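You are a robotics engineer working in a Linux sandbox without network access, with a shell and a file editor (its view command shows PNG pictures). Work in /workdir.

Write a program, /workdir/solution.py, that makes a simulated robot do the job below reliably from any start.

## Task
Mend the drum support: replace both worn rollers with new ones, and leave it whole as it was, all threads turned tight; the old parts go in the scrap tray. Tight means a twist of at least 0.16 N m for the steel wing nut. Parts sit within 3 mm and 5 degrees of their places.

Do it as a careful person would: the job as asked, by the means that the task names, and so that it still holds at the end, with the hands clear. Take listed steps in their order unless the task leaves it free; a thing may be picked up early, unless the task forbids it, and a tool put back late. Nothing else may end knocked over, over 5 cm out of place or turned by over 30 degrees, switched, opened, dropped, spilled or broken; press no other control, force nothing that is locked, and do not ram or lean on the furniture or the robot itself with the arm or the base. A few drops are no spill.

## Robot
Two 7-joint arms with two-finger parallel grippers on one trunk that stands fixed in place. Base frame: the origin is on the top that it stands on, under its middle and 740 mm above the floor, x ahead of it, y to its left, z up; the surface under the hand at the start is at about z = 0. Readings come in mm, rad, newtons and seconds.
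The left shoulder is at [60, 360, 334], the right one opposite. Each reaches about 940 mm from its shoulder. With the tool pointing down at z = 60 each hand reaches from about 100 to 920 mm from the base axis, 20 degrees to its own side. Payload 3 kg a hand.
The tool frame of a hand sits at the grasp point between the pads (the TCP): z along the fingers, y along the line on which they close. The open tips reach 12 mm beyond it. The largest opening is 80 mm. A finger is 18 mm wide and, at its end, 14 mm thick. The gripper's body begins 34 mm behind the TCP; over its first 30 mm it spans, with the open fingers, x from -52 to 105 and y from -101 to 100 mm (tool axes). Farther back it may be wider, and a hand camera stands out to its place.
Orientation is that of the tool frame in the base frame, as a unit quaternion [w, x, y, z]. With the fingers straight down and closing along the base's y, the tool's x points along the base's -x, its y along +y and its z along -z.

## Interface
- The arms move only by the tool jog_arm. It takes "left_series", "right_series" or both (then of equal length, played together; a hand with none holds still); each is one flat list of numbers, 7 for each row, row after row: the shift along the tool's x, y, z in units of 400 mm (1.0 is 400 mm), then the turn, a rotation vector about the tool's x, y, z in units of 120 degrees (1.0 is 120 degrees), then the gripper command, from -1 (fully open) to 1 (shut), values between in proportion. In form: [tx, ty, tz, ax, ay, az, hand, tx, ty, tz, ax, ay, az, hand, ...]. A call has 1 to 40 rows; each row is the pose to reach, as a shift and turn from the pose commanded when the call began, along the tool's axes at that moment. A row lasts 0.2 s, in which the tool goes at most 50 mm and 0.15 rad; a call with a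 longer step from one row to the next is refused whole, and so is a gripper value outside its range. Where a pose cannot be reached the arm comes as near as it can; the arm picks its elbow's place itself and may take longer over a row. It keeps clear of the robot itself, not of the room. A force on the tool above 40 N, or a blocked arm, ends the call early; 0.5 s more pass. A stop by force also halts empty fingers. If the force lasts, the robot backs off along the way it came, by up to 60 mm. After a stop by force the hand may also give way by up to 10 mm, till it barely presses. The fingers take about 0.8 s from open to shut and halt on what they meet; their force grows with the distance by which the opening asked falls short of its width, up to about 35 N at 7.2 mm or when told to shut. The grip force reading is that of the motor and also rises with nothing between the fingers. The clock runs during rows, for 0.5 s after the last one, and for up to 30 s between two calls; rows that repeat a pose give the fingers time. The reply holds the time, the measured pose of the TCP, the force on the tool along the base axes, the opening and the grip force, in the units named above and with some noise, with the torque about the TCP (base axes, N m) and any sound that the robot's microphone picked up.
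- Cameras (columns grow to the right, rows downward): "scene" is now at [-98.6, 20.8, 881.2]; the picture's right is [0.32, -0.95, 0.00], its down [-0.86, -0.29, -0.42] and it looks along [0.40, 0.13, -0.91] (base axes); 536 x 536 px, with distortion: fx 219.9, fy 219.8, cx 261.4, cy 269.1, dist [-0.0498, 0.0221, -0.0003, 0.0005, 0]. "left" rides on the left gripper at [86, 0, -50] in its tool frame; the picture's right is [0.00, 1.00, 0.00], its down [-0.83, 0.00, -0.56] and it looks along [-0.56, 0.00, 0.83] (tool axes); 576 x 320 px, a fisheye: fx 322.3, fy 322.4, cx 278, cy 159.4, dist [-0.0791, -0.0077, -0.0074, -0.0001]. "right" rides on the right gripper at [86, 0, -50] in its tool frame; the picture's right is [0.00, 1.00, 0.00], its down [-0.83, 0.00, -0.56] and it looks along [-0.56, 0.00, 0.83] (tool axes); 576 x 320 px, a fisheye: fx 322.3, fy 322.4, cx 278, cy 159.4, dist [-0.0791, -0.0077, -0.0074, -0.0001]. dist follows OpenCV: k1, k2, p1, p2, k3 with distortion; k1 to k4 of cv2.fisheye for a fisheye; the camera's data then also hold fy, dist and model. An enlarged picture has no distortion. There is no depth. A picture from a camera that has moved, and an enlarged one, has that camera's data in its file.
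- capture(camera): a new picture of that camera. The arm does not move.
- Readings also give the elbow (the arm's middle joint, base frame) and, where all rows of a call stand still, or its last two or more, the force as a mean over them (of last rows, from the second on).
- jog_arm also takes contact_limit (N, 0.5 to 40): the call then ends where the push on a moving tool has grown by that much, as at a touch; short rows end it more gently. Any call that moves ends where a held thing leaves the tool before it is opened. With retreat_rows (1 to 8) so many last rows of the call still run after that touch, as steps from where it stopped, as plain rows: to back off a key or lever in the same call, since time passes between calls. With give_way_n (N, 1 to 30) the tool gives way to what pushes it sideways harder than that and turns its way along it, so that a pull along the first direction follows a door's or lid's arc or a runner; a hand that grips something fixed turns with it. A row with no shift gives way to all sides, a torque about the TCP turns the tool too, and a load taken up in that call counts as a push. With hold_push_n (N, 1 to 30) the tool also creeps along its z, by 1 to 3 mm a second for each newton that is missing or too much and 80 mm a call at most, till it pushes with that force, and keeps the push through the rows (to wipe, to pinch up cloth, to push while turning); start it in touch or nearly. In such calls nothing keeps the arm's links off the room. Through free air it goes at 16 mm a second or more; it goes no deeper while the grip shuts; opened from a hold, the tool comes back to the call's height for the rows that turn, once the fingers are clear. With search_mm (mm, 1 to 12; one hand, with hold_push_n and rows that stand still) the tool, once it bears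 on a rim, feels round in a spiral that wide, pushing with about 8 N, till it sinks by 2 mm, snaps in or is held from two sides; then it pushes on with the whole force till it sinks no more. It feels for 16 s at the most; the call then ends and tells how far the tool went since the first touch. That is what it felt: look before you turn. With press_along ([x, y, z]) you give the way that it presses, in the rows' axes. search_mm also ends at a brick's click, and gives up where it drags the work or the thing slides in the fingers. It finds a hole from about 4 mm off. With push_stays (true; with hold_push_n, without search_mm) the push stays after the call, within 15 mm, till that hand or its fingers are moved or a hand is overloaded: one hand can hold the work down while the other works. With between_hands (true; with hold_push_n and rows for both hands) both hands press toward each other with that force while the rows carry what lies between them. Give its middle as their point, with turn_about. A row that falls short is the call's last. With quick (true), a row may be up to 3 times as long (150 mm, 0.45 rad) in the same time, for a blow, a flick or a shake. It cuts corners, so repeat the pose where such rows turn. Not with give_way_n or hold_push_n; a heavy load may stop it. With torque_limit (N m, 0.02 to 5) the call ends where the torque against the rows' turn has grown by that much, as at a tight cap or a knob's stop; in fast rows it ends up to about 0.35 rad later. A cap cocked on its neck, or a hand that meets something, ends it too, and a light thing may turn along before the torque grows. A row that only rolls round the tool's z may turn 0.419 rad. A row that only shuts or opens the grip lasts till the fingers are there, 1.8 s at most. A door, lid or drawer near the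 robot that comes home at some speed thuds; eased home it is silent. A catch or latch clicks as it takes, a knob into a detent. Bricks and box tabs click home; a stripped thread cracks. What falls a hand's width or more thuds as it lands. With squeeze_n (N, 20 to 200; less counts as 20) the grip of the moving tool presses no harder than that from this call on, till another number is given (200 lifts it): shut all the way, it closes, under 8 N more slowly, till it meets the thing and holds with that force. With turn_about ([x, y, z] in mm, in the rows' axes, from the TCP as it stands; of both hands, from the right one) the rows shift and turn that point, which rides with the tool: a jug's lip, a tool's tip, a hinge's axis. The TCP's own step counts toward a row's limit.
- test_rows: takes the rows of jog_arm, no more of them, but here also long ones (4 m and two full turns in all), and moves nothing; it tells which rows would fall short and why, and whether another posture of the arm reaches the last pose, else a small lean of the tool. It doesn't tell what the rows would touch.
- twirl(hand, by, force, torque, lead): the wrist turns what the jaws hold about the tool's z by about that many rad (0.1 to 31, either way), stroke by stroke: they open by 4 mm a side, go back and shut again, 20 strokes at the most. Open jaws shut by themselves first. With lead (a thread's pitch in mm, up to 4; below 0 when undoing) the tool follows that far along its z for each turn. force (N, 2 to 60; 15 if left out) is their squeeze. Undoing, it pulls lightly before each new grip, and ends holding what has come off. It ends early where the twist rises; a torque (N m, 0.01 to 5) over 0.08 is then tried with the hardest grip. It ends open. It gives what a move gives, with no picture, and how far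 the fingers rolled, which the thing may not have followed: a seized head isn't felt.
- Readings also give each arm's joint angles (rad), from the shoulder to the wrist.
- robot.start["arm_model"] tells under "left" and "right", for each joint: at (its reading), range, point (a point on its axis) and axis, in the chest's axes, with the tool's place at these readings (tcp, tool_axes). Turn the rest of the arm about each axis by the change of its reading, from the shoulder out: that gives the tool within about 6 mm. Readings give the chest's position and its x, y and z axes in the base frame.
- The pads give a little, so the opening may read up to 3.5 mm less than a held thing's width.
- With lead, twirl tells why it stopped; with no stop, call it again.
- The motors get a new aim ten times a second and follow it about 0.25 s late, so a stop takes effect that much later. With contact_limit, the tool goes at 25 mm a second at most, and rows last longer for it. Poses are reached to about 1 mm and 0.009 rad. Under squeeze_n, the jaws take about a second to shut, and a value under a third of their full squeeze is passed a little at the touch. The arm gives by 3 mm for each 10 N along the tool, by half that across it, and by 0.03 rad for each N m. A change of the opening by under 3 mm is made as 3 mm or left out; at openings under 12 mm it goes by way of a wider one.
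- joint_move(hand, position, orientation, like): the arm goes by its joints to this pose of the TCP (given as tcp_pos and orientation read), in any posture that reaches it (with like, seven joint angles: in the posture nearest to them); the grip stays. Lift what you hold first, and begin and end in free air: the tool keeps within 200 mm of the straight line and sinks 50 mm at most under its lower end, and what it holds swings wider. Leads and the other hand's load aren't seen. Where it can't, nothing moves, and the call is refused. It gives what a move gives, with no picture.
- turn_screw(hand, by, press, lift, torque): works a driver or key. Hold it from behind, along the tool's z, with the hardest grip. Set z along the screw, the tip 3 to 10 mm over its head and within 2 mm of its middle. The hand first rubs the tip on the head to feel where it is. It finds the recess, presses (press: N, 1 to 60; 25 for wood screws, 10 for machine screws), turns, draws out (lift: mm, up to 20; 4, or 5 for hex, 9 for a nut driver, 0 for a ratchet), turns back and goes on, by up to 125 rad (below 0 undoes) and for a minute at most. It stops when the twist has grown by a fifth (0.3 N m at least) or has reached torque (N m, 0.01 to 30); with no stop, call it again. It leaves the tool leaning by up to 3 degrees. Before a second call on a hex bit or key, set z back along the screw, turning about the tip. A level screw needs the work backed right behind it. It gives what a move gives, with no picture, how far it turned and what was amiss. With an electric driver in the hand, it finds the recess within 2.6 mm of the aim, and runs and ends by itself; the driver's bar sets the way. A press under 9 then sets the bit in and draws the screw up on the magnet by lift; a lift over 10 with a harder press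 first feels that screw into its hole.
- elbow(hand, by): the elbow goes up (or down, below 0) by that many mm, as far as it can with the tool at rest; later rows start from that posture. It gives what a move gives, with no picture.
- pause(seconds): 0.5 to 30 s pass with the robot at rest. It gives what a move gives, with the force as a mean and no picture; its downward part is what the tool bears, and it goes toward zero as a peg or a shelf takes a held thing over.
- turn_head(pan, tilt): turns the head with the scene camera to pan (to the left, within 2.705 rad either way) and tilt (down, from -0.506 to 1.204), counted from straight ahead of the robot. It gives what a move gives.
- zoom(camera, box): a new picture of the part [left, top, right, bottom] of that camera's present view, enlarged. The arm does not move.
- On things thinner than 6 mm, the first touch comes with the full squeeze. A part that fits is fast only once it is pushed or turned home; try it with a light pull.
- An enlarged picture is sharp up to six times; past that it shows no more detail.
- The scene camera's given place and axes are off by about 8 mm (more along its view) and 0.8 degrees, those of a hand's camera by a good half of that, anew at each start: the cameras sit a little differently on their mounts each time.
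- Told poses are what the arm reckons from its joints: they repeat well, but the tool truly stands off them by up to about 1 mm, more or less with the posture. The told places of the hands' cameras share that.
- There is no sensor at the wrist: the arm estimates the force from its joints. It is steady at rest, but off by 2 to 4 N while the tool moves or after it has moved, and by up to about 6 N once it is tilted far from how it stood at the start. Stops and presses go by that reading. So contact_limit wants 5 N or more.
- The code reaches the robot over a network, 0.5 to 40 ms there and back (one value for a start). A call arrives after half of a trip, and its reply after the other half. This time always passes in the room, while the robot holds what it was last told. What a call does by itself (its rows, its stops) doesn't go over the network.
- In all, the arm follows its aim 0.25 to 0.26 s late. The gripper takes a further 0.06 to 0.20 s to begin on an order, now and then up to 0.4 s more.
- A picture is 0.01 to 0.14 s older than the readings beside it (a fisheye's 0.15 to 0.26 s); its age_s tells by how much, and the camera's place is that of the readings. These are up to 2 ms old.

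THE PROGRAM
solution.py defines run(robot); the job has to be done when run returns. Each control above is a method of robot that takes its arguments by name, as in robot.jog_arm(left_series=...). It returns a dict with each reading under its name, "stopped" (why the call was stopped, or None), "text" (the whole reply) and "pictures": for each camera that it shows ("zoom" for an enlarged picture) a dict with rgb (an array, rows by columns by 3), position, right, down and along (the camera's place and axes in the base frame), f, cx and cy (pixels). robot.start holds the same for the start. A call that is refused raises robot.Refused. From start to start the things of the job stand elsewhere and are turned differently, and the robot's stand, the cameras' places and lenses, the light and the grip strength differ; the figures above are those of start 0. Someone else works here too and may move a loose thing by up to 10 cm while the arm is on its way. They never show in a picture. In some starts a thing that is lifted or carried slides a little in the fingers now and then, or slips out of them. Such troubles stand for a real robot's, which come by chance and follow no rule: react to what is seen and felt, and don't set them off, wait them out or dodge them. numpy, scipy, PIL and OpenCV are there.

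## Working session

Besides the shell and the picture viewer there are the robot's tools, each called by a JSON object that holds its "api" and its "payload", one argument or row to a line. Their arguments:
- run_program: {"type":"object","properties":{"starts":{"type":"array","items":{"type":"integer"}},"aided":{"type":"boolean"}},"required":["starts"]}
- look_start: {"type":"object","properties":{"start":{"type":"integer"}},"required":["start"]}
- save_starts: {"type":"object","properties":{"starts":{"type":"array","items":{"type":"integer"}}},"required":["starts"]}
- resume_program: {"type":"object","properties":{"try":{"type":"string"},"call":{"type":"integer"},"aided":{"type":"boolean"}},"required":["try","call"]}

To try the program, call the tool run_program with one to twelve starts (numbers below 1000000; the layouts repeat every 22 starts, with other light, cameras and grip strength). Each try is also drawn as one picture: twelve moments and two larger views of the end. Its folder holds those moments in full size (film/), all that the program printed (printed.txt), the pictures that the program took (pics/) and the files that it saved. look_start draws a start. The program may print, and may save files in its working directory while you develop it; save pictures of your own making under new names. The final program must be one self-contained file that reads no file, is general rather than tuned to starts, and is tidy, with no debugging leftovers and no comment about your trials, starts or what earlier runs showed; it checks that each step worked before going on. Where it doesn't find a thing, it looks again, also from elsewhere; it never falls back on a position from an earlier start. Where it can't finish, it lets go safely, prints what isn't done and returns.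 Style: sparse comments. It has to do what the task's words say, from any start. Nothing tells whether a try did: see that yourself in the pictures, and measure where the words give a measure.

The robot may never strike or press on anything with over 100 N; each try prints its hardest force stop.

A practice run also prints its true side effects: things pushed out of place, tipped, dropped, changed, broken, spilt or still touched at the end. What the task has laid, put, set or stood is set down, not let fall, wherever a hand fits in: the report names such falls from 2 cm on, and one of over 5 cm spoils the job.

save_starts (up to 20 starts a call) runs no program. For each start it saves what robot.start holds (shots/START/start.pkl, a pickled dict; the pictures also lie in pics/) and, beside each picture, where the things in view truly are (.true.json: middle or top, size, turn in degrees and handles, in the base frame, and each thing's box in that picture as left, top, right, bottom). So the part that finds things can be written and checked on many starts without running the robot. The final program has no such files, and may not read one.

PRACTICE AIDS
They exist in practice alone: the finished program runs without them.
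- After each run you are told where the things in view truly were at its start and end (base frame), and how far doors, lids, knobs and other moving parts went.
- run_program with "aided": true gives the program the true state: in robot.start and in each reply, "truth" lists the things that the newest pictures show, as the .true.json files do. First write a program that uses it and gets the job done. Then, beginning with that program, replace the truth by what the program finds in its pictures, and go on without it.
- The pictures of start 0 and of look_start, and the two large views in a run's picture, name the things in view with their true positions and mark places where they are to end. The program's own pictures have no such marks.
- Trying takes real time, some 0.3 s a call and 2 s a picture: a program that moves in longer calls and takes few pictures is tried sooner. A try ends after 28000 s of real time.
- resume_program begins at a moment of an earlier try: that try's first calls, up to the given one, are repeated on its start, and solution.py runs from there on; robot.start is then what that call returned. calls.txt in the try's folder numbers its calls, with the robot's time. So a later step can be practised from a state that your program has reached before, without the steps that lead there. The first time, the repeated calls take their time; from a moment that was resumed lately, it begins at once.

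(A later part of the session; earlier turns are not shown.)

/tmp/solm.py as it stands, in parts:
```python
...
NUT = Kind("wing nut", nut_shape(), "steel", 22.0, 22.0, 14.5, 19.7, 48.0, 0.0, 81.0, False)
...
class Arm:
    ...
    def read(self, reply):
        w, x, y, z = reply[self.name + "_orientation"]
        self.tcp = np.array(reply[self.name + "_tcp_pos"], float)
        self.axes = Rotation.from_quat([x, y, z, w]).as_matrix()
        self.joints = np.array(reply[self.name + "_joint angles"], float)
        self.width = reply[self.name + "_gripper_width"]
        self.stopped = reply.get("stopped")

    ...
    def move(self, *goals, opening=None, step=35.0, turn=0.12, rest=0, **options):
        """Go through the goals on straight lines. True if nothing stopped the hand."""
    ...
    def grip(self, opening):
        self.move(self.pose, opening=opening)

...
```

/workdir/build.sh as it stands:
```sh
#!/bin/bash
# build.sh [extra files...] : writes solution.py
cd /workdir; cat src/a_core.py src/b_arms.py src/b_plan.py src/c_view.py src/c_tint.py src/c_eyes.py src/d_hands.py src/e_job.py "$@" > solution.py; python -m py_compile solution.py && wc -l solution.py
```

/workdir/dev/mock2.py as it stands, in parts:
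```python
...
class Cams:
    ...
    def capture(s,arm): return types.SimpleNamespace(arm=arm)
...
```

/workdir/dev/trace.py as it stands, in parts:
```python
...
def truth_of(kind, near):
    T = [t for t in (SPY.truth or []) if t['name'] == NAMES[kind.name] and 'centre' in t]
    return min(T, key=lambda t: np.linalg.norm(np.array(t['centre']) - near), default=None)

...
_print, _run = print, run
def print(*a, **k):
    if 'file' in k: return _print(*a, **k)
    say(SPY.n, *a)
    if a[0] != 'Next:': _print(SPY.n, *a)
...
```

```bash
cd /workdir; cat > dev/e21.py <<'EOF'
def experiment(robot):
    arm = Arm(robot, 'left'); arm.opening = 0
    def torque(n=12):
        T = []
        for _ in range(n):
            r = robot.pause(seconds=0.5); T.append(r['left_wrist_torque'][2])
        arm.read(r)
        return np.mean(T), np.std(T) / math.sqrt(n)
    def yaw():
        robot.capture(camera='left'); t = truth_of(NUT, arm.tcp)
        return t and t.get('turn', t.get('yaw'))
    _print('held at the stop: Tz %.3f +- %.3f' % torque(30), 'nut', yaw())
    arm.grip(56)
    _print('open: Tz %.3f +- %.3f' % torque(30), 'nut', yaw())
    arm.move(arm.pose + (0, 0, 0, 0.3, 0), rest=2); arm.grip(0)
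    out = []
    for k in range(22):
        out.append('%.2f/%s/%s' % (torque()[0], arm.width, yaw()))
        arm.move(arm.pose + (0, 0, 0, 0.015, 0), rest=1)
    _print('undoing, Tz/width/nut yaw:', ' '.join(out))
    arm.grip(56)
    _print('open: Tz %.3f +- %.3f' % torque(30))
EOF
./build.sh dev/trace.py dev/e21.py
```

```text
2450 solution.py
```

{"api": "resume_program", "payload": {
  "try": "059_start319",
  "call": 610,
  "aided": true
}}

```text
start 319: the program ran to its end; ended at 1416 s after 404 calls; force stops 0; side effects: none; picture: runs/065_start319/film.png
truly, at the start (base frame, mm): new roller middle [358.0, -3.0, 15.0], turned 88.0 degrees; spacer sleeve middle [407.0, 244.0, 67.0], turned -135.0 degrees; new roller middle [177.0, -35.0, 15.0], turned 121.0 degrees; spacer sleeve middle [279.0, 117.0, 67.0], turned -135.0 degrees; tie bar middle [343.0, 180.0, 86.0], turned -135.0 degrees; idler pulley middle [375.0, 148.0, 37.0], turned -135.0 degrees; steel wing nut middle [407.0, 244.0, 92.0], turned -135.0 degrees; steel wing nut middle [279.0, 117.0, 92.0], turned -135.0 degrees; pulley clip middle [375.0, 148.0, 52.0], turned -135.0 degrees; worn roller middle [407.0, 244.0, 43.0], turned -135.0 degrees; worn roller middle [279.0, 117.0, 43.0], turned -135.0 degrees; drum scrap top [493.0, 426.0, 4.0], turned -155.0 degrees; drum support leaflet middle [535.0, -70.0, 133.0], turned -137.0 degrees; scrap tray middle [493.0, 426.0, 18.0], turned -155.0 degrees
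truly, at the end (base frame, mm): new roller middle [406.0, 244.0, 43.0], turned 87.0 degrees; new roller middle [280.0, 116.0, 43.0], turned 121.0 degrees; spacer sleeve middle [279.0, 116.0, 67.0], turned -102.0 degrees; tie bar middle [344.0, 180.0, 86.0], turned -135.0 degrees; idler pulley middle [375.0, 148.0, 37.0], turned -135.0 degrees; steel wing nut middle [407.0, 244.0, 92.0], turned 44.0 degrees; steel wing nut middle [279.0, 117.0, 92.0], turned -150.0 degrees; pulley clip middle [375.0, 148.0, 52.0], turned -135.0 degrees; worn roller middle [462.0, 410.0, 19.0], turned -144.0 degrees; worn roller middle [521.0, 438.0, 19.0], turned 33.0 degrees; drum scrap top [493.0, 426.0, 4.0], turned -155.0 degrees; drum support leaflet middle [535.0, -70.0, 133.0], turned -137.0 degrees; scrap tray middle [493.0, 426.0, 18.0], turned -155.0 degrees
held at the stop: Tz 0.482 +- 0.007 nut -163.0
open: Tz 0.056 +- 0.001 nut -162.0
undoing, Tz/width/nut yaw: 0.36/19.8/-162.0 0.23/19.8/-162.0 0.20/19.8/-162.0 0.13/19.8/-162.0 0.00/19.8/-162.0 -0.12/19.8/-162.0 -0.10/19.8/-162.0 -0.14/19.8/-162.0 -0.10/19.8/-161.0 -0.15/19.8/-161.0 -0.27/19.8/-160.0 -0.26/19.8/-159.0 -0.29/19.8/-158.0 -0.14/19.8/-158.0 -0.10/19.8/-157.0 -0.22/19.8/-156.0 -0.25/19.8/-155.0 -0.24/19.8/-155.0 -0.28/19.8/-154.0 -0.12/19.8/-153.0 -0.14/19.8/-152.0 -0.11/19.8/-151.0
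open: Tz 0.113 +- 0.001
```

```bash
cd /workdir; cp final_059.py solution.py
```

```text
(no output)
```

```bash
cd /workdir; cat > solution.py <<'EOF'
def run(robot):
    print(robot.start.get("stopped"))
    print(robot.start.get("text", "")[:330])
EOF
```

```text
(no output)
```

{"api": "resume_program", "payload": {
  "try": "059_start326",
  "call": 435,
  "aided": true
}}

```text
start 326: the program ran to its end; ended at 716 s after 0 calls; force stops 1, the hardest at 40 N; side effects: drum spacer is still touched; picture: runs/066_start326/film.png
truly, at the start (base frame, mm): new roller middle [163.0, 191.0, 15.0], turned -131.0 degrees; spacer sleeve middle [407.0, 244.0, 67.0], turned -135.0 degrees; new roller middle [164.0, -25.0, 15.0], turned 148.0 degrees; spacer sleeve middle [279.0, 117.0, 67.0], turned -135.0 degrees; tie bar middle [343.0, 180.0, 86.0], turned -135.0 degrees; idler pulley middle [375.0, 148.0, 37.0], turned -135.0 degrees; steel wing nut middle [407.0, 244.0, 92.0], turned -135.0 degrees; steel wing nut middle [279.0, 117.0, 92.0], turned -135.0 degrees; pulley clip middle [375.0, 148.0, 52.0], turned -135.0 degrees; worn roller middle [407.0, 244.0, 43.0], turned -135.0 degrees; worn roller middle [279.0, 117.0, 43.0], turned -135.0 degrees; drum scrap top [527.0, 429.0, 4.0], turned -99.0 degrees; drum support leaflet middle [594.0, 62.0, 133.0], turned -122.0 degrees; scrap tray middle [527.0, 429.0, 18.0], turned -99.0 degrees
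truly, at the end (base frame, mm): new roller middle [407.0, 245.0, 43.0], turned -134.0 degrees; spacer sleeve middle [406.0, 244.0, 67.0], turned 79.0 degrees; new roller middle [279.0, 116.0, 43.0], turned 147.0 degrees; spacer sleeve middle [280.0, 117.0, 67.0], turned -157.0 degrees; tie bar middle [393.0, 544.0, 10.0], turned -135.0 degrees; idler pulley middle [375.0, 148.0, 37.0], turned -135.0 degrees; steel wing nut middle [262.0, -80.0, 11.0], turned 178.0 degrees; steel wing nut middle [313.0, -177.0, 11.0], turned -39.0 degrees; pulley clip middle [375.0, 148.0, 52.0], turned -135.0 degrees; worn roller middle [523.0, 392.0, 19.0], turned 28.0 degrees; worn roller middle [532.0, 457.0, 19.0], turned -100.0 degrees; drum scrap top [528.0, 430.0, 4.0], turned -99.0 degrees; drum support leaflet middle [594.0, 62.0, 133.0], turned -122.0 degrees; scrap tray middle [528.0, 430.0, 18.0], turned -99.0 degrees
stopped in row 3 (left hand): it sank and bears again, or is held from two sides; the commanded pose is now the measured one
clock: 716.5
left_tcp_pos: [280.1, 117.3, 72.1]
left_orientation: [0.003, 0.076, 0.997, -0.002]
left_force: [-1.7, -3.2, -0.1]
left_mean force: [-0.35, 1.71, 5.67]
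left_wrist_torque: [0.3, -0.28, -0.06]
left_gripper_width: 19.8
left_grip_force: 31.4
left_joint angles: [0.595, 0.052, 0.216, 2.939, -0.087, 0.145, 0.744]
left_elbow
```

```bash
cd /workdir; cp final_059.py solution.py
```

```text
(no output)
```

```bash
cd /workdir; cat > solution.py <<'EOF'
def run(robot):
    print(robot.start.get("stopped"))
    print(robot.start.get("text", "")[:230])
EOF
```

```text
(no output)
```

{"api": "resume_program", "payload": {
  "try": "059_start326",
  "call": 430,
  "aided": true
}}

```text
start 326: the program ran to its end; ended at 704 s after 0 calls; force stops 1, the hardest at 40 N; side effects: drum spacer is still touched; picture: runs/067_start326/film.png
truly, at the start (base frame, mm): new roller middle [163.0, 191.0, 15.0], turned -131.0 degrees; spacer sleeve middle [407.0, 244.0, 67.0], turned -135.0 degrees; new roller middle [164.0, -25.0, 15.0], turned 148.0 degrees; spacer sleeve middle [279.0, 117.0, 67.0], turned -135.0 degrees; tie bar middle [343.0, 180.0, 86.0], turned -135.0 degrees; idler pulley middle [375.0, 148.0, 37.0], turned -135.0 degrees; steel wing nut middle [407.0, 244.0, 92.0], turned -135.0 degrees; steel wing nut middle [279.0, 117.0, 92.0], turned -135.0 degrees; pulley clip middle [375.0, 148.0, 52.0], turned -135.0 degrees; worn roller middle [407.0, 244.0, 43.0], turned -135.0 degrees; worn roller middle [279.0, 117.0, 43.0], turned -135.0 degrees; drum scrap top [527.0, 429.0, 4.0], turned -99.0 degrees; drum support leaflet middle [594.0, 62.0, 133.0], turned -122.0 degrees; scrap tray middle [527.0, 429.0, 18.0], turned -99.0 degrees
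truly, at the end (base frame, mm): new roller middle [407.0, 245.0, 43.0], turned -134.0 degrees; spacer sleeve middle [406.0, 244.0, 67.0], turned 79.0 degrees; new roller middle [279.0, 116.0, 43.0], turned 148.0 degrees; spacer sleeve middle [280.0, 115.0, 90.0], turned -152.0 degrees; tie bar middle [393.0, 544.0, 10.0], turned -135.0 degrees; idler pulley middle [375.0, 148.0, 37.0], turned -135.0 degrees; steel wing nut middle [262.0, -80.0, 11.0], turned 178.0 degrees; steel wing nut middle [313.0, -177.0, 11.0], turned -39.0 degrees; pulley clip middle [375.0, 148.0, 52.0], turned -135.0 degrees; worn roller middle [523.0, 392.0, 19.0], turned 28.0 degrees; worn roller middle [532.0, 457.0, 19.0], turned -100.0 degrees; drum scrap top [528.0, 430.0, 4.0], turned -99.0 degrees; drum support leaflet middle [594.0, 62.0, 133.0], turned -122.0 degrees; scrap tray middle [528.0, 430.0, 18.0], turned -99.0 degrees
stopped in row 13 (left hand): the force on the tool changed by as much as was asked; the commanded pose now lies on the row's line, as far along as the tool got
clock: 703.9
left_tcp_pos: [279.9, 114.7, 95.8]
left_orientation: [0.001, 0.078, 0.997, 0.0]
left_force: [-1.5, 1.0, 0.6]
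left_wrist_torque: [-0.03, -0.08, -0.09]
left_gripper_width: 20.2
left_grip_force: 30.9
left_joint angles: [
```

{"api": "resume_program", "payload": {
  "try": "059_start326",
  "call": 432,
  "aided": true
}}

```text
start 326: the program ran to its end; ended at 706 s after 0 calls; force stops 0; side effects: drum spacer is still touched; picture: runs/068_start326/film.png
truly, at the start (base frame, mm): new roller middle [163.0, 191.0, 15.0], turned -131.0 degrees; spacer sleeve middle [407.0, 244.0, 67.0], turned -135.0 degrees; new roller middle [164.0, -25.0, 15.0], turned 148.0 degrees; spacer sleeve middle [279.0, 117.0, 67.0], turned -135.0 degrees; tie bar middle [343.0, 180.0, 86.0], turned -135.0 degrees; idler pulley middle [375.0, 148.0, 37.0], turned -135.0 degrees; steel wing nut middle [407.0, 244.0, 92.0], turned -135.0 degrees; steel wing nut middle [279.0, 117.0, 92.0], turned -135.0 degrees; pulley clip middle [375.0, 148.0, 52.0], turned -135.0 degrees; worn roller middle [407.0, 244.0, 43.0], turned -135.0 degrees; worn roller middle [279.0, 117.0, 43.0], turned -135.0 degrees; drum scrap top [527.0, 429.0, 4.0], turned -99.0 degrees; drum support leaflet middle [594.0, 62.0, 133.0], turned -122.0 degrees; scrap tray middle [527.0, 429.0, 18.0], turned -99.0 degrees
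truly, at the end (base frame, mm): new roller middle [407.0, 245.0, 43.0], turned -134.0 degrees; spacer sleeve middle [406.0, 244.0, 67.0], turned 79.0 degrees; new roller middle [279.0, 116.0, 43.0], turned 148.0 degrees; spacer sleeve middle [280.0, 115.0, 89.0], turned -152.0 degrees; tie bar middle [393.0, 544.0, 10.0], turned -135.0 degrees; idler pulley middle [375.0, 148.0, 37.0], turned -135.0 degrees; steel wing nut middle [262.0, -80.0, 11.0], turned 178.0 degrees; steel wing nut middle [313.0, -177.0, 11.0], turned -39.0 degrees; pulley clip middle [375.0, 148.0, 52.0], turned -135.0 degrees; worn roller middle [523.0, 392.0, 19.0], turned 28.0 degrees; worn roller middle [532.0, 457.0, 19.0], turned -100.0 degrees; drum scrap top [528.0, 430.0, 4.0], turned -99.0 degrees; drum support leaflet middle [594.0, 62.0, 133.0], turned -122.0 degrees; scrap tray middle [528.0, 430.0, 18.0], turned -99.0 degrees
stopped in row 3 (left hand): the force on the tool changed by as much as was asked; the commanded pose now lies on the row's line, as far along as the tool got
clock: 705.8
left_tcp_pos: [279.8, 115.3, 95.2]
left_orientation: [0.001, 0.078, 0.997, 0.0]
left_force: [-0.2, 0.6, 2.5]
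left_wrist_torque: [0.17, 0.06, -0.01]
left_gripper_width: 20.2
left_grip_force: 30.9
left_joint angles: [0.
```

{"api": "resume_program", "payload": {
  "try": "059_start326",
  "call": 434,
  "aided": true
}}

```text
start 326: the program ran to its end; ended at 708 s after 0 calls; force stops 0; side effects: drum spacer is still touched; picture: runs/069_start326/film.png
truly, at the start (base frame, mm): new roller middle [163.0, 191.0, 15.0], turned -131.0 degrees; spacer sleeve middle [407.0, 244.0, 67.0], turned -135.0 degrees; new roller middle [164.0, -25.0, 15.0], turned 148.0 degrees; spacer sleeve middle [279.0, 117.0, 67.0], turned -135.0 degrees; tie bar middle [343.0, 180.0, 86.0], turned -135.0 degrees; idler pulley middle [375.0, 148.0, 37.0], turned -135.0 degrees; steel wing nut middle [407.0, 244.0, 92.0], turned -135.0 degrees; steel wing nut middle [279.0, 117.0, 92.0], turned -135.0 degrees; pulley clip middle [375.0, 148.0, 52.0], turned -135.0 degrees; worn roller middle [407.0, 244.0, 43.0], turned -135.0 degrees; worn roller middle [279.0, 117.0, 43.0], turned -135.0 degrees; drum scrap top [527.0, 429.0, 4.0], turned -99.0 degrees; drum support leaflet middle [594.0, 62.0, 133.0], turned -122.0 degrees; scrap tray middle [527.0, 429.0, 18.0], turned -99.0 degrees
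truly, at the end (base frame, mm): new roller middle [407.0, 245.0, 43.0], turned -134.0 degrees; spacer sleeve middle [406.0, 244.0, 67.0], turned 79.0 degrees; new roller middle [279.0, 116.0, 43.0], turned 148.0 degrees; spacer sleeve middle [280.0, 116.0, 89.0], turned -152.0 degrees; tie bar middle [393.0, 544.0, 10.0], turned -135.0 degrees; idler pulley middle [375.0, 148.0, 37.0], turned -135.0 degrees; steel wing nut middle [262.0, -80.0, 11.0], turned 178.0 degrees; steel wing nut middle [313.0, -177.0, 11.0], turned -39.0 degrees; pulley clip middle [375.0, 148.0, 52.0], turned -135.0 degrees; worn roller middle [523.0, 392.0, 19.0], turned 28.0 degrees; worn roller middle [532.0, 457.0, 19.0], turned -100.0 degrees; drum scrap top [528.0, 430.0, 4.0], turned -99.0 degrees; drum support leaflet middle [594.0, 62.0, 133.0], turned -122.0 degrees; scrap tray middle [528.0, 430.0, 18.0], turned -99.0 degrees
stopped in row 3 (left hand): the force on the tool changed by as much as was asked; the commanded pose now lies on the row's line, as far along as the tool got
clock: 707.8
left_tcp_pos: [279.8, 115.6, 94.8]
left_orientation: [0.001, 0.078, 0.997, 0.001]
left_force: [-0.6, 0.9, 2.2]
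left_wrist_torque: [0.03, -0.07, -0.04]
left_gripper_width: 20.2
left_grip_force: 30.9
left_joint angles:
```

```bash
cd /workdir; cp final_059.py solution.py
```

```text
(no output)
```

```bash
cd /workdir && md5sum solution.py final_059.py && wc -l solution.py && python3 -c "import ast;ast.parse(open('solution.py').read());print('ok')" && grep -nE "open\(|truth|pickle|np\.load|imread|imwrite" solution.py | head; ls runs | tail -30
```

```text
0c51e351b25af1be1768e60fc099f33c  solution.py
0c51e351b25af1be1768e60fc099f33c  final_059.py
2332 solution.py
ok
057_start21
057_start26
057_start30
057_start35
057_start42
058_start12
058_start14
058_start30
058_start42
059_start319
059_start320
059_start321
059_start322
059_start323
059_start324
059_start325
059_start326
059_start327
059_start328
059_start329
060_start326
061_start326
062_start326
063_start326
064_start319
065_start319
066_start326
067_start326
068_start326
069_start326
```

{"api": "run_program", "payload": {
  "starts": [330,331,332,333,334,335,336,337,338,339,340],
  "aided": false
}}

```text
start 330: the program ran to its end; ended at 1421 s after 885 calls; force stops 0; side effects: none; picture: runs/070_start330/film.png
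truly, at the start (base frame, mm): new roller middle [149.0, 72.0, 15.0], turned -81.0 degrees; spacer sleeve middle [407.0, 244.0, 67.0], turned -135.0 degrees; new roller middle [124.0, -123.0, 15.0], turned -153.0 degrees; spacer sleeve middle [279.0, 117.0, 67.0], turned -135.0 degrees; tie bar middle [343.0, 180.0, 86.0], turned -135.0 degrees; idler pulley middle [375.0, 148.0, 37.0], turned -135.0 degrees; steel wing nut middle [407.0, 244.0, 92.0], turned -135.0 degrees; steel wing nut middle [279.0, 117.0, 92.0], turned -135.0 degrees; pulley clip middle [375.0, 148.0, 52.0], turned -135.0 degrees; worn roller middle [407.0, 244.0, 43.0], turned -135.0 degrees; worn roller middle [279.0, 117.0, 43.0], turned -135.0 degrees; drum scrap top [457.0, 442.0, 4.0], turned -140.0 degrees; drum support leaflet middle [583.0, 77.0, 133.0], turned -117.0 degrees; scrap tray middle [457.0, 442.0, 18.0], turned -140.0 degrees
truly, at the end (base frame, mm): new roller middle [279.0, 117.0, 43.0], turned -81.0 degrees; spacer sleeve middle [407.0, 244.0, 67.0], turned 110.0 degrees; new roller middle [407.0, 244.0, 43.0], turned -152.0 degrees; spacer sleeve middle [279.0, 117.0, 67.0], turned 66.0 degrees; tie bar middle [343.0, 180.0, 86.0], turned -135.0 degrees; idler pulley middle [375.0, 148.0, 37.0], turned -135.0 degrees; steel wing nut middle [407.0, 244.0, 92.0], turned 44.0 degrees; steel wing nut middle [279.0, 117.0, 92.0], turned -157.0 degrees; pulley clip middle [375.0, 148.0, 52.0], turned -135.0 degrees; worn roller middle [431.0, 419.0, 19.0], turned -177.0 degrees; worn roller middle [482.0, 460.0, 19.0], turned 40.0 degrees; drum scrap top [458.0, 442.0, 4.0], turned -140.0 degrees
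Next: take off the wing nut
Next: take off the wing nut
Next: take off the tie bar
Next: take off the sleeve
Next: take off the sleeve
Next: take off the worn roller
Setback: the worn roller slipped out of the left hand
Next: find the worn roller
Next: stand the worn roller on the table
Next: take off the worn roller
Next: put the worn roller in the scrap tray
Setback: the worn roller slipped out of the left hand
Next: find the worn roller
Next: put the worn roller in the scrap tray
Setback: the worn roller is slipping out of the left hand
Next: find the worn roller
Next: put the worn roller in the scrap tray
Next: put the worn roller in the scrap tray
Next: put the worn roller in the scrap tray
Next: fit the new roller
Next: fit the new roller
Next: fit the sleeve
Setback: the sleeve slipped out of the left hand
Next: find the sleeve
Next: stand the sleeve on the table
Setback: the left arm fell short of a pose
Next: stand the sleeve on the table
Setback: the sleeve slipped out of the left hand
Next: find the sleeve
Next: fit the sleeve
Next: fit the sleeve
Next: fit the tie bar
Next: fit the wing nut
Next: fit the wing nut
Next: check the work
The drum support is mended.

start 331: the program ran to its end; ended at 1008 s after 597 calls; force stops 0; side effects: none; picture: runs/070_start331/film.png
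truly, at the start (base frame, mm): new roller middle [268.0, 304.0, 15.0], turned -107.0 degrees; spacer sleeve middle [407.0, 244.0, 67.0], turned -135.0 degrees; new roller middle [254.0, -62.0, 15.0], turned -57.0 degrees; spacer sleeve middle [279.0, 117.0, 67.0], turned -135.0 degrees; tie bar middle [343.0, 180.0, 86.0], turned -135.0 degrees; idler pulley middle [375.0, 148.0, 37.0], turned -135.0 degrees; steel wing nut middle [407.0, 244.0, 92.0], turned -135.0 degrees; steel wing nut middle [279.0, 117.0, 92.0], turned -135.0 degrees; pulley clip middle [375.0, 148.0, 52.0], turned -135.0 degrees; worn roller middle [407.0, 244.0, 43.0], turned -135.0 degrees; worn roller middle [279.0, 117.0, 43.0], turned -135.0 degrees; drum scrap top [654.0, 355.0, 4.0], turned -140.0 degrees; drum support leaflet middle [570.0, 6.0, 133.0], turned -138.0 degrees; scrap tray middle [654.0, 355.0, 18.0], turned -140.0 degrees
truly, at the end (base frame, mm): new roller middle [279.0, 116.0, 43.0], turned -107.0 degrees; spacer sleeve middle [406.0, 245.0, 67.0], turned -159.0 degrees; new roller middle [406.0, 244.0, 43.0], turned -34.0 degrees; tie bar middle [342.0, 180.0, 86.0], turned -135.0 degrees; idler pulley middle [375.0, 148.0, 37.0], turned -135.0 degrees; steel wing nut middle [407.0, 244.0, 92.0], turned -137.0 degrees; steel wing nut middle [279.0, 117.0, 92.0], turned -136.0 degrees; pulley clip middle [375.0, 148.0, 52.0], turned -135.0 degrees; worn roller middle [625.0, 331.0, 19.0], turned -136.0 degrees; worn roller middle [674.0, 375.0, 19.0], turned -82.0 degrees; drum scrap top [654.0, 355.0, 4.0], turned -140.0 degrees
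Next: take off the wing nut
Next: take off the wing nut
Next: take off the tie bar
Next: take off the sleeve
Next: take off the sleeve
Next: take off the worn roller
Next: take off the worn roller
Next: put the worn roller in the scrap tray
Next: put the worn roller in the scrap tray
Next: fit the new roller
Next: fit the new roller
Next: fit the sleeve
Next: fit the sleeve
Next: fit the tie bar
Next: fit the wing nut
Next: fit the wing nut
Next: check the work
The drum support is mended.

start 332: the program ran to its end; ended at 982 s after 599 calls; force stops 0; side effects: none; picture: runs/070_start332/film.png
truly, at the start (base frame, mm): new roller middle [284.0, -68.0, 15.0], turned 16.0 degrees; spacer sleeve middle [407.0, 244.0, 67.0], turned -135.0 degrees; new roller middle [156.0, -51.0, 15.0], turned 126.0 degrees; spacer sleeve middle [279.0, 117.0, 67.0], turned -135.0 degrees; tie bar middle [343.0, 180.0, 86.0], turned -135.0 degrees; idler pulley middle [375.0, 148.0, 37.0], turned -135.0 degrees; steel wing nut middle [407.0, 244.0, 92.0], turned -135.0 degrees; steel wing nut middle [279.0, 117.0, 92.0], turned -135.0 degrees; pulley clip middle [375.0, 148.0, 52.0], turned -135.0 degrees; worn roller middle [407.0, 244.0, 43.0], turned -135.0 degrees; worn roller middle [279.0, 117.0, 43.0], turned -135.0 degrees; drum scrap top [557.0, 375.0, 4.0], turned -122.0 degrees; drum support leaflet middle [586.0, 54.0, 133.0], turned -134.0 degrees; scrap tray middle [557.0, 375.0, 18.0], turned -122.0 degrees
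truly, at the end (base frame, mm): new roller middle [280.0, 117.0, 43.0], turned 45.0 degrees; spacer sleeve middle [407.0, 245.0, 67.0], turned -144.0 degrees; new roller middle [407.0, 244.0, 43.0], turned 136.0 degrees; spacer sleeve middle [279.0, 117.0, 67.0], turned -157.0 degrees; tie bar middle [343.0, 181.0, 86.0], turned -135.0 degrees; idler pulley middle [375.0, 148.0, 37.0], turned -135.0 degrees; steel wing nut middle [407.0, 244.0, 92.0], turned -136.0 degrees; steel wing nut middle [279.0, 117.0, 92.0], turned -136.0 degrees; pulley clip middle [375.0, 148.0, 52.0], turned -135.0 degrees; worn roller middle [575.0, 404.0, 19.0], turned -87.0 degrees; worn roller middle [542.0, 349.0, 19.0], turned -67.0 degrees; drum scrap top [557.0, 375.0, 4.0], turned -122.0 degrees
Next: take off the wing nut
Next: take off the wing nut
Next: take off the tie bar
Next: take off the sleeve
Next: take off the sleeve
Next: take off the worn roller
Next: take off the worn roller
Next: put the worn roller in the scrap tray
Next: put the worn roller in the scrap tray
Next: fit the new roller
Next: fit the new roller
Next: fit the sleeve
Next: fit the sleeve
Next: fit the tie bar
Next: fit the wing nut
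Next: fit the wing nut
Next: check the work
The drum support is mended.

start 333: the program ran to its end; ended at 990 s after 606 calls; force stops 0; side effects: none; picture: runs/070_start333/film.png
truly, at the start (base frame, mm): new roller middle [438.0, 52.0, 15.0], turned -83.0 degrees; spacer sleeve middle [407.0, 244.0, 67.0], turned -135.0 degrees; new roller middle [231.0, -90.0, 15.0], turned -159.0 degrees; spacer sleeve middle [279.0, 117.0, 67.0], turned -135.0 degrees; tie bar middle [343.0, 180.0, 86.0], turned -135.0 degrees; idler pulley middle [375.0, 148.0, 37.0], turned -135.0 degrees; steel wing nut middle [407.0, 244.0, 92.0], turned -135.0 degrees; steel wing nut middle [279.0, 117.0, 92.0], turned -135.0 degrees; pulley clip middle [375.0, 148.0, 52.0], turned -135.0 degrees; worn roller middle [407.0, 244.0, 43.0], turned -135.0 degrees; worn roller middle [279.0, 117.0, 43.0], turned -135.0 degrees; drum scrap top [593.0, 438.0, 4.0], turned -139.0 degrees; drum support leaflet middle [591.0, -35.0, 133.0], turned -135.0 degrees; scrap tray middle [593.0, 438.0, 18.0], turned -139.0 degrees
truly, at the end (base frame, mm): new roller middle [407.0, 244.0, 43.0], turned -82.0 degrees; spacer sleeve middle [406.0, 245.0, 67.0], turned -83.0 degrees; new roller middle [279.0, 117.0, 43.0], turned 171.0 degrees; spacer sleeve middle [279.0, 117.0, 67.0], turned -165.0 degrees; tie bar middle [343.0, 181.0, 86.0], turned -135.0 degrees; idler pulley middle [375.0, 148.0, 37.0], turned -135.0 degrees; steel wing nut middle [407.0, 244.0, 92.0], turned -136.0 degrees; steel wing nut middle [279.0, 117.0, 92.0], turned -136.0 degrees; pulley clip middle [375.0, 148.0, 52.0], turned -135.0 degrees; worn roller middle [569.0, 415.0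, 19.0], turned -100.0 degrees; worn roller middle [616.0, 459.0, 19.0], turned -51.0 degrees; drum scrap top [594.0, 438.0, 4.0], turned -139.0 degrees
Next: take off the wing nut
Next: take off the wing nut
Next: take off the tie bar
Next: take off the sleeve
Next: take off the sleeve
Next: take off the worn roller
Next: take off the worn roller
Next: put the worn roller in the scrap tray
Next: put the worn roller in the scrap tray
Next: fit the new roller
Next: fit the new roller
Next: fit the sleeve
Next: fit the sleeve
Next: fit the tie bar
Next: fit the wing nut
Next: fit the wing nut
Next: check the work
The drum support is mended.

start 334: the program ran to its end; ended at 1097 s after 643 calls; force stops 0; side effects: none; picture: runs/070_start334/film.png
truly, at the start (base frame, mm): new roller middle [189.0, 201.0, 15.0], turned 37.0 degrees; spacer sleeve middle [442.0, 279.0, 67.0], turned -135.0 degrees; new roller middle [172.0, 4.0, 15.0], turned -77.0 degrees; spacer sleeve middle [315.0, 152.0, 67.0], turned -135.0 degrees; tie bar middle [378.0, 216.0, 86.0], turned -135.0 degrees; idler pulley middle [410.0, 184.0, 37.0], turned -135.0 degrees; steel wing nut middle [442.0, 279.0, 92.0], turned -135.0 degrees; steel wing nut middle [315.0, 152.0, 92.0], turned -135.0 degrees; pulley clip middle [410.0, 184.0, 52.0], turned -135.0 degrees; worn roller middle [442.0, 279.0, 43.0], turned -135.0 degrees; worn roller middle [315.0, 152.0, 43.0], turned -135.0 degrees; drum scrap top [498.0, 437.0, 4.0], turned -102.0 degrees; drum support leaflet middle [530.0, -35.0, 133.0], turned -139.0 degrees; scrap tray middle [498.0, 437.0, 18.0], turned -102.0 degrees
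truly, at the end (base frame, mm): new roller middle [441.0, 279.0, 43.0], turned 33.0 degrees; spacer sleeve middle [442.0, 280.0, 67.0], turned -145.0 degrees; new roller middle [315.0, 153.0, 43.0], turned -77.0 degrees; spacer sleeve middle [314.0, 152.0, 67.0], turned -142.0 degrees; tie bar middle [377.0, 215.0, 86.0], turned -135.0 degrees; idler pulley middle [410.0, 184.0, 37.0], turned -135.0 degrees; steel wing nut middle [442.0, 279.0, 92.0], turned -136.0 degrees; steel wing nut middle [315.0, 152.0, 92.0], turned -137.0 degrees; pulley clip middle [410.0, 184.0, 52.0], turned -135.0 degrees; worn roller middle [491.0, 401.0, 19.0], turned -87.0 degrees; worn roller middle [505.0, 466.0, 19.0], turned -138.0 degrees; drum scrap top [498.0, 437.0, 4.0], turned -102.0 degrees
Next: take off the wing nut
Next: take off the wing nut
Next: take off the tie bar
Next: take off the sleeve
Next: take off the sleeve
Next: take off the worn roller
Next: take off the worn roller
Next: put the worn roller in the scrap tray
Next: put the worn roller in the scrap tray
Next: fit the new roller
Setback: the new roller is not where it was
Next: find the new roller
Next: fit the new roller
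Next: fit the new roller
Next: fit the sleeve
Next: fit the sleeve
Next: fit the tie bar
Next: fit the wing nut
Next: fit the wing nut
Next: check the work
The drum support is mended.

start 335: the program ran to its end; ended at 1062 s after 634 calls; force stops 0; side effects: none; picture: runs/070_start335/film.png
truly, at the start (base frame, mm): new roller middle [171.0, 253.0, 15.0], turned 57.0 degrees; spacer sleeve middle [407.0, 244.0, 67.0], turned -135.0 degrees; new roller middle [134.0, -14.0, 15.0], turned 23.0 degrees; spacer sleeve middle [279.0, 117.0, 67.0], turned -135.0 degrees; tie bar middle [343.0, 180.0, 86.0], turned -135.0 degrees; idler pulley middle [375.0, 148.0, 37.0], turned -135.0 degrees; steel wing nut middle [407.0, 244.0, 92.0], turned -135.0 degrees; steel wing nut middle [279.0, 117.0, 92.0], turned -135.0 degrees; pulley clip middle [375.0, 148.0, 52.0], turned -135.0 degrees; worn roller middle [407.0, 244.0, 43.0], turned -135.0 degrees; worn roller middle [279.0, 117.0, 43.0], turned -135.0 degrees; drum scrap top [583.0, 432.0, 4.0], turned -129.0 degrees; drum support leaflet middle [543.0, -1.0, 133.0], turned -133.0 degrees; scrap tray middle [583.0, 432.0, 18.0], turned -129.0 degrees
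truly, at the end (base frame, mm): new roller middle [279.0, 117.0, 43.0], turned -33.0 degrees; spacer sleeve middle [406.0, 244.0, 67.0], turned -120.0 degrees; new roller middle [407.0, 244.0, 43.0], turned 23.0 degrees; spacer sleeve middle [279.0, 117.0, 67.0], turned 179.0 degrees; tie bar middle [343.0, 181.0, 86.0], turned -135.0 degrees; idler pulley middle [375.0, 148.0, 37.0], turned -135.0 degrees; steel wing nut middle [407.0, 244.0, 92.0], turned -137.0 degrees; steel wing nut middle [279.0, 117.0, 92.0], turned -136.0 degrees; pulley clip middle [375.0, 148.0, 52.0], turned -135.0 degrees; worn roller middle [561.0, 404.0, 19.0], turned 112.0 degrees; worn roller middle [602.0, 455.0, 19.0], turned 38.0 degrees; drum scrap top [584.0, 432.0, 4.0], turned -129.0 degrees
Next: take off the wing nut
Next: take off the wing nut
Next: take off the tie bar
Next: take off the sleeve
Next: take off the sleeve
Next: take off the worn roller
Next: take off the worn roller
Next: put the worn roller in the scrap tray
Next: put the worn roller in the scrap tray
Setback: the worn roller is not where it was
Next: find the worn roller
Next: put the worn roller in the scrap tray
Next: fit the new roller
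Next: fit the new roller
Next: fit the sleeve
Next: fit the sleeve
Next: fit the tie bar
Next: fit the wing nut
Next: fit the wing nut
Next: check the work
The drum support is mended.

start 336: the program ran to its end; ended at 1032 s after 621 calls; force stops 0; side effects: none; picture: runs/070_start336/film.png
truly, at the start (base frame, mm): new roller middle [264.0, 42.0, 15.0], turned 163.0 degrees; spacer sleeve middle [442.0, 279.0, 67.0], turned -135.0 degrees; new roller middle [215.0, 218.0, 15.0], turned -165.0 degrees; spacer sleeve middle [315.0, 152.0, 67.0], turned -135.0 degrees; tie bar middle [378.0, 216.0, 86.0], turned -135.0 degrees; idler pulley middle [410.0, 184.0, 37.0], turned -135.0 degrees; steel wing nut middle [442.0, 279.0, 92.0], turned -135.0 degrees; steel wing nut middle [315.0, 152.0, 92.0], turned -135.0 degrees; pulley clip middle [410.0, 184.0, 52.0], turned -135.0 degrees; worn roller middle [442.0, 279.0, 43.0], turned -135.0 degrees; worn roller middle [315.0, 152.0, 43.0], turned -135.0 degrees; drum scrap top [504.0, 491.0, 4.0], turned -138.0 degrees; drum support leaflet middle [674.0, 110.0, 133.0], turned -129.0 degrees; scrap tray middle [504.0, 491.0, 18.0], turned -138.0 degrees
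truly, at the end (base frame, mm): new roller middle [442.0, 280.0, 43.0], turned 163.0 degrees; new roller middle [315.0, 152.0, 43.0], turned 75.0 degrees; spacer sleeve middle [315.0, 152.0, 67.0], turned -129.0 degrees; tie bar middle [378.0, 216.0, 86.0], turned -135.0 degrees; idler pulley middle [410.0, 184.0, 37.0], turned -135.0 degrees; steel wing nut middle [442.0, 279.0, 92.0], turned 45.0 degrees; steel wing nut middle [315.0, 152.0, 92.0], turned -136.0 degrees; pulley clip middle [410.0, 184.0, 52.0], turned -135.0 degrees; worn roller middle [478.0, 467.0, 19.0], turned -92.0 degrees; worn roller middle [527.0, 511.0, 19.0], turned -65.0 degrees; drum scrap top [505.0, 491.0, 4.0], turned -138.0 degrees
Next: take off the wing nut
Next: take off the wing nut
Next: take off the tie bar
Next: take off the sleeve
Next: take off the sleeve
Next: take off the worn roller
Next: take off the worn roller
Next: put the worn roller in the scrap tray
Next: put the worn roller in the scrap tray
Next: fit the new roller
Next: fit the new roller
Next: fit the sleeve
Next: fit the sleeve
Next: fit the tie bar
Next: fit the wing nut
Next: fit the wing nut
Next: check the work
The drum support is mended.

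start 337: the program ran to its end; ended at 1077 s after 648 calls; force stops 0; side effects: none; picture: runs/070_start337/film.png
truly, at the start (base frame, mm): new roller middle [185.0, -38.0, 15.0], turned -175.0 degrees; spacer sleeve middle [407.0, 244.0, 67.0], turned -135.0 degrees; new roller middle [133.0, 59.0, 15.0], turned 107.0 degrees; spacer sleeve middle [279.0, 117.0, 67.0], turned -135.0 degrees; tie bar middle [343.0, 180.0, 86.0], turned -135.0 degrees; idler pulley middle [375.0, 148.0, 37.0], turned -135.0 degrees; steel wing nut middle [407.0, 244.0, 92.0], turned -135.0 degrees; steel wing nut middle [279.0, 117.0, 92.0], turned -135.0 degrees; pulley clip middle [375.0, 148.0, 52.0], turned -135.0 degrees; worn roller middle [407.0, 244.0, 43.0], turned -135.0 degrees; worn roller middle [279.0, 117.0, 43.0], turned -135.0 degrees; drum scrap top [595.0, 331.0, 4.0], turned -133.0 degrees; drum support leaflet middle [601.0, 19.0, 133.0], turned -123.0 degrees; scrap tray middle [595.0, 331.0, 18.0], turned -133.0 degrees
truly, at the end (base frame, mm): new roller middle [279.0, 116.0, 43.0], turned -175.0 degrees; spacer sleeve middle [407.0, 243.0, 67.0], turned 174.0 degrees; new roller middle [406.0, 243.0, 43.0], turned 106.0 degrees; tie bar middle [344.0, 180.0, 86.0], turned -135.0 degrees; idler pulley middle [375.0, 148.0, 37.0], turned -135.0 degrees; steel wing nut middle [407.0, 244.0, 92.0], turned 44.0 degrees; steel wing nut middle [279.0, 117.0, 92.0], turned -137.0 degrees; pulley clip middle [375.0, 148.0, 52.0], turned -135.0 degrees; worn roller middle [572.0, 304.0, 19.0], turned -154.0 degrees; worn roller middle [616.0, 352.0, 19.0], turned -123.0 degrees; drum scrap top [596.0, 331.0, 4.0], turned -133.0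 degrees
Next: take off the wing nut
Setback: the wing nut slipped out of the left hand
Next: find the wing nut
Next: stand the wing nut on the table
Next: take off the wing nut
Next: take off the tie bar
Next: take off the sleeve
Next: take off the sleeve
Next: take off the worn roller
Next: take off the worn roller
Next: put the worn roller in the scrap tray
Next: put the worn roller in the scrap tray
Next: fit the new roller
Next: fit the new roller
Next: fit the sleeve
Next: fit the sleeve
Next: fit the tie bar
Next: fit the wing nut
Next: fit the wing nut
Next: check the work
The drum support is mended.

start 338: the program ran to its end; ended at 1029 s after 607 calls; force stops 0; side effects: none; picture: runs/070_start338/film.png
truly, at the start (base frame, mm): new roller middle [166.0, -109.0, 15.0], turned 11.0 degrees; spacer sleeve middle [407.0, 244.0, 67.0], turned -135.0 degrees; new roller middle [144.0, 132.0, 15.0], turned -132.0 degrees; spacer sleeve middle [279.0, 117.0, 67.0], turned -135.0 degrees; tie bar middle [343.0, 180.0, 86.0], turned -135.0 degrees; idler pulley middle [375.0, 148.0, 37.0], turned -135.0 degrees; steel wing nut middle [407.0, 244.0, 92.0], turned -135.0 degrees; steel wing nut middle [279.0, 117.0, 92.0], turned -135.0 degrees; pulley clip middle [375.0, 148.0, 52.0], turned -135.0 degrees; worn roller middle [407.0, 244.0, 43.0], turned -135.0 degrees; worn roller middle [279.0, 117.0, 43.0], turned -135.0 degrees; drum scrap top [533.0, 409.0, 4.0], turned -170.0 degrees; drum support leaflet middle [519.0, -18.0, 133.0], turned -152.0 degrees; scrap tray middle [533.0, 409.0, 18.0], turned -170.0 degrees
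truly, at the end (base frame, mm): new roller middle [406.0, 244.0, 43.0], turned 12.0 degrees; new roller middle [280.0, 116.0, 43.0], turned -134.0 degrees; spacer sleeve middle [279.0, 116.0, 67.0], turned -129.0 degrees; tie bar middle [344.0, 180.0, 86.0], turned -135.0 degrees; idler pulley middle [375.0, 148.0, 37.0], turned -135.0 degrees; steel wing nut middle [407.0, 244.0, 92.0], turned 16.0 degrees; steel wing nut middle [279.0, 117.0, 92.0], turned -136.0 degrees; pulley clip middle [375.0, 148.0, 52.0], turned -135.0 degrees; worn roller middle [499.0, 402.0, 19.0], turned -25.0 degrees; worn roller middle [563.0, 414.0, 19.0], turned -97.0 degrees; drum scrap top [533.0, 410.0, 4.0], turned -170.0 degrees
Next: take off the wing nut
Next: take off the wing nut
Next: take off the tie bar
Next: take off the sleeve
Next: take off the sleeve
Next: take off the worn roller
Next: take off the worn roller
Next: put the worn roller in the scrap tray
Next: put the worn roller in the scrap tray
Next: fit the new roller
Next: fit the new roller
Next: fit the sleeve
Next: fit the sleeve
Next: fit the tie bar
Next: fit the wing nut
Next: fit the wing nut
Next: check the work
The drum support is mended.

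start 339: the program ran to its end; ended at 1409 s after 832 calls; force stops 0; side effects: none; picture: runs/070_start339/film.png
truly, at the start (base frame, mm): new roller middle [161.0, 80.0, 15.0], turned -93.0 degrees; spacer sleeve middle [407.0, 244.0, 67.0], turned -135.0 degrees; new roller middle [137.0, -27.0, 15.0], turned -41.0 degrees; spacer sleeve middle [279.0, 117.0, 67.0], turned -135.0 degrees; tie bar middle [343.0, 180.0, 86.0], turned -135.0 degrees; idler pulley middle [375.0, 148.0, 37.0], turned -135.0 degrees; steel wing nut middle [407.0, 244.0, 92.0], turned -135.0 degrees; steel wing nut middle [279.0, 117.0, 92.0], turned -135.0 degrees; pulley clip middle [375.0, 148.0, 52.0], turned -135.0 degrees; worn roller middle [407.0, 244.0, 43.0], turned -135.0 degrees; worn roller middle [279.0, 117.0, 43.0], turned -135.0 degrees; drum scrap top [423.0, 441.0, 4.0], turned -114.0 degrees; drum support leaflet middle [580.0, 63.0, 133.0], turned -122.0 degrees; scrap tray middle [423.0, 441.0, 18.0], turned -114.0 degrees
truly, at the end (base frame, mm): new roller middle [280.0, 117.0, 43.0], turned -93.0 degrees; spacer sleeve middle [407.0, 244.0, 67.0], turned 165.0 degrees; new roller middle [407.0, 244.0, 43.0], turned -40.0 degrees; spacer sleeve middle [280.0, 117.0, 67.0], turned -144.0 degrees; tie bar middle [342.0, 180.0, 86.0], turned -135.0 degrees; idler pulley middle [375.0, 148.0, 37.0], turned -133.0 degrees; steel wing nut middle [407.0, 244.0, 92.0], turned -136.0 degrees; steel wing nut middle [279.0, 117.0, 92.0], turned -136.0 degrees; pulley clip middle [375.0, 148.0, 52.0], turned -135.0 degrees; worn roller middle [438.0, 472.0, 19.0], turned -139.0 degrees; worn roller middle [411.0, 413.0, 19.0], turned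 -125.0 degrees; drum scrap top [423.0, 441.0, 4.0], turned -114.0 degrees
Next: take off the wing nut
Next: take off the wing nut
Next: take off the tie bar
Next: take off the sleeve
Next: take off the sleeve
Next: take off the worn roller
Setback: the worn roller slipped out of the left hand
Next: find the worn roller
Next: stand the worn roller on the table
Next: take off the worn roller
Next: put the worn roller in the scrap tray
Next: put the worn roller in the scrap tray
Next: fit the new roller
Next: fit the new roller
Next: fit the sleeve
Next: fit the sleeve
Next: fit the tie bar
Next: fit the wing nut
Setback: the wing nut slipped out of the left hand
Next: find the wing nut
Next: stand the wing nut on the table
Next: fit the wing nut
Next: fit the wing nut
Setback: the wing nut slipped out of the left hand
Next: find the wing nut
Next: fit the wing nut
Next: check the work
The drum support is mended.

start 340: the program ran to its end; ended at 1021 s after 611 calls; force stops 0; side effects: none; picture: runs/070_start340/film.png
truly, at the start (base frame, mm): new roller middle [376.0, 27.0, 15.0], turned 106.0 degrees; spacer sleeve middle [407.0, 244.0, 67.0], turned -135.0 degrees; new roller middle [103.0, 143.0, 15.0], turned -107.0 degrees; spacer sleeve middle [279.0, 117.0, 67.0], turned -135.0 degrees; tie bar middle [343.0, 180.0, 86.0], turned -135.0 degrees; idler pulley middle [375.0, 148.0, 37.0], turned -135.0 degrees; steel wing nut middle [407.0, 244.0, 92.0], turned -135.0 degrees; steel wing nut middle [279.0, 117.0, 92.0], turned -135.0 degrees; pulley clip middle [375.0, 148.0, 52.0], turned -135.0 degrees; worn roller middle [407.0, 244.0, 43.0], turned -135.0 degrees; worn roller middle [279.0, 117.0, 43.0], turned -135.0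 degrees; drum scrap top [438.0, 424.0, 4.0], turned -135.0 degrees; drum support leaflet middle [611.0, -7.0, 133.0], turned -127.0 degrees; scrap tray middle [438.0, 424.0, 18.0], turned -135.0 degrees
truly, at the end (base frame, mm): new roller middle [280.0, 117.0, 43.0], turned 76.0 degrees; spacer sleeve middle [407.0, 245.0, 67.0], turned -179.0 degrees; new roller middle [407.0, 244.0, 43.0], turned -107.0 degrees; tie bar middle [343.0, 180.0, 86.0], turned -134.0 degrees; idler pulley middle [375.0, 148.0, 37.0], turned -135.0 degrees; steel wing nut middle [407.0, 244.0, 92.0], turned -136.0 degrees; steel wing nut middle [279.0, 117.0, 92.0], turned -158.0 degrees; pulley clip middle [375.0, 148.0, 52.0], turned -135.0 degrees; worn roller middle [465.0, 450.0, 19.0], turned -87.0 degrees; worn roller middle [419.0, 402.0, 19.0], turned -127.0 degrees; drum scrap top [438.0, 424.0, 4.0], turned -135.0 degrees
Next: take off the wing nut
Next: take off the wing nut
Next: take off the tie bar
Next: take off the sleeve
Next: take off the sleeve
Next: take off the worn roller
Next: take off the worn roller
Next: put the worn roller in the scrap tray
Next: put the worn roller in the scrap tray
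Next: fit the new roller
Next: fit the new roller
Next: fit the sleeve
Next: fit the sleeve
Next: fit the tie bar
Next: fit the wing nut
Next: fit the wing nut
Next: check the work
The drum support is mended.
```

```bash
cd /workdir && ls *.py *.sh | head -80; ls runs/070_start331 runs/070_start331/film; ls runs/070_start331/pics | tail -12; tail -25 runs/070_start331/calls.txt | cut -c1-200; ls -t /tmp/*.png /workdir/*.png 2>/dev/null | head
```

```text
build.sh
dev_cam.py
final_059.py
mont.py
solution.py
tools_layouts.py
runs/070_start331:
calls.txt
film
film.png
pics
printed.txt
solution.py

runs/070_start331/film:
00_0s.png
01_32s.png
02_77s.png
03_116s.png
04_164s.png
05_229s.png
06_355s.png
07_490s.png
08_642s.png
09_750s.png
10_877s.png
11_1008s.png
635_zoom.json
635_zoom.png
640_zoom.json
640_zoom.png
645_left.json
645_left.png
646_zoom.json
646_zoom.png
649_left.json
649_left.png
650_zoom.json
650_zoom.png
573 983.7 s jog_arm
574 984.8 s jog_arm
575 985.6 s jog_arm
576 985.9 s test_rows
577 988.4 s jog_arm
578 990.7 s jog_arm
579 990.8 s zoom
580 991.1 s test_rows
581 992.7 s jog_arm
582 994.2 s jog_arm
583 995.1 s elbow
584 995.1 s zoom
585 996.3 s elbow
586 996.4 s test_rows
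587 998.4 s jog_arm
588 1001.1 s jog_arm
589 1001.1 s capture
590 1001.3 s zoom
591 1001.8 s test_rows
592 1002.9 s jog_arm
593 1003.0 s capture
594 1003.2 s zoom
595 1003.4 s test_rows
596 1005.6 s jog_arm
597 1007.7 s jog_arm
/tmp/ends.png
/tmp/m.png
/tmp/m1261.png
/tmp/m1231.png
/tmp/m1258.png
/tmp/m1240.png
/tmp/m1215.png
/tmp/m1108.png
/tmp/m1127.png
/tmp/m1120.png
```

```bash
cd /workdir && grep -n "def check\|def inspect\|check the work" solution.py; for s in 330 331 332 333 334 335 336 337 338 339 340; do md5sum runs/070_start$s/solution.py | cut -c1-8; done | sort | uniq -c
```

```text
683:    def check(self, arm, poses, body, solids):
1674:    def inspect(self, part, centre, play):
2261:    def check(self):
2292:            yield Step("check the work", self.check)
     11 0c51e351
```

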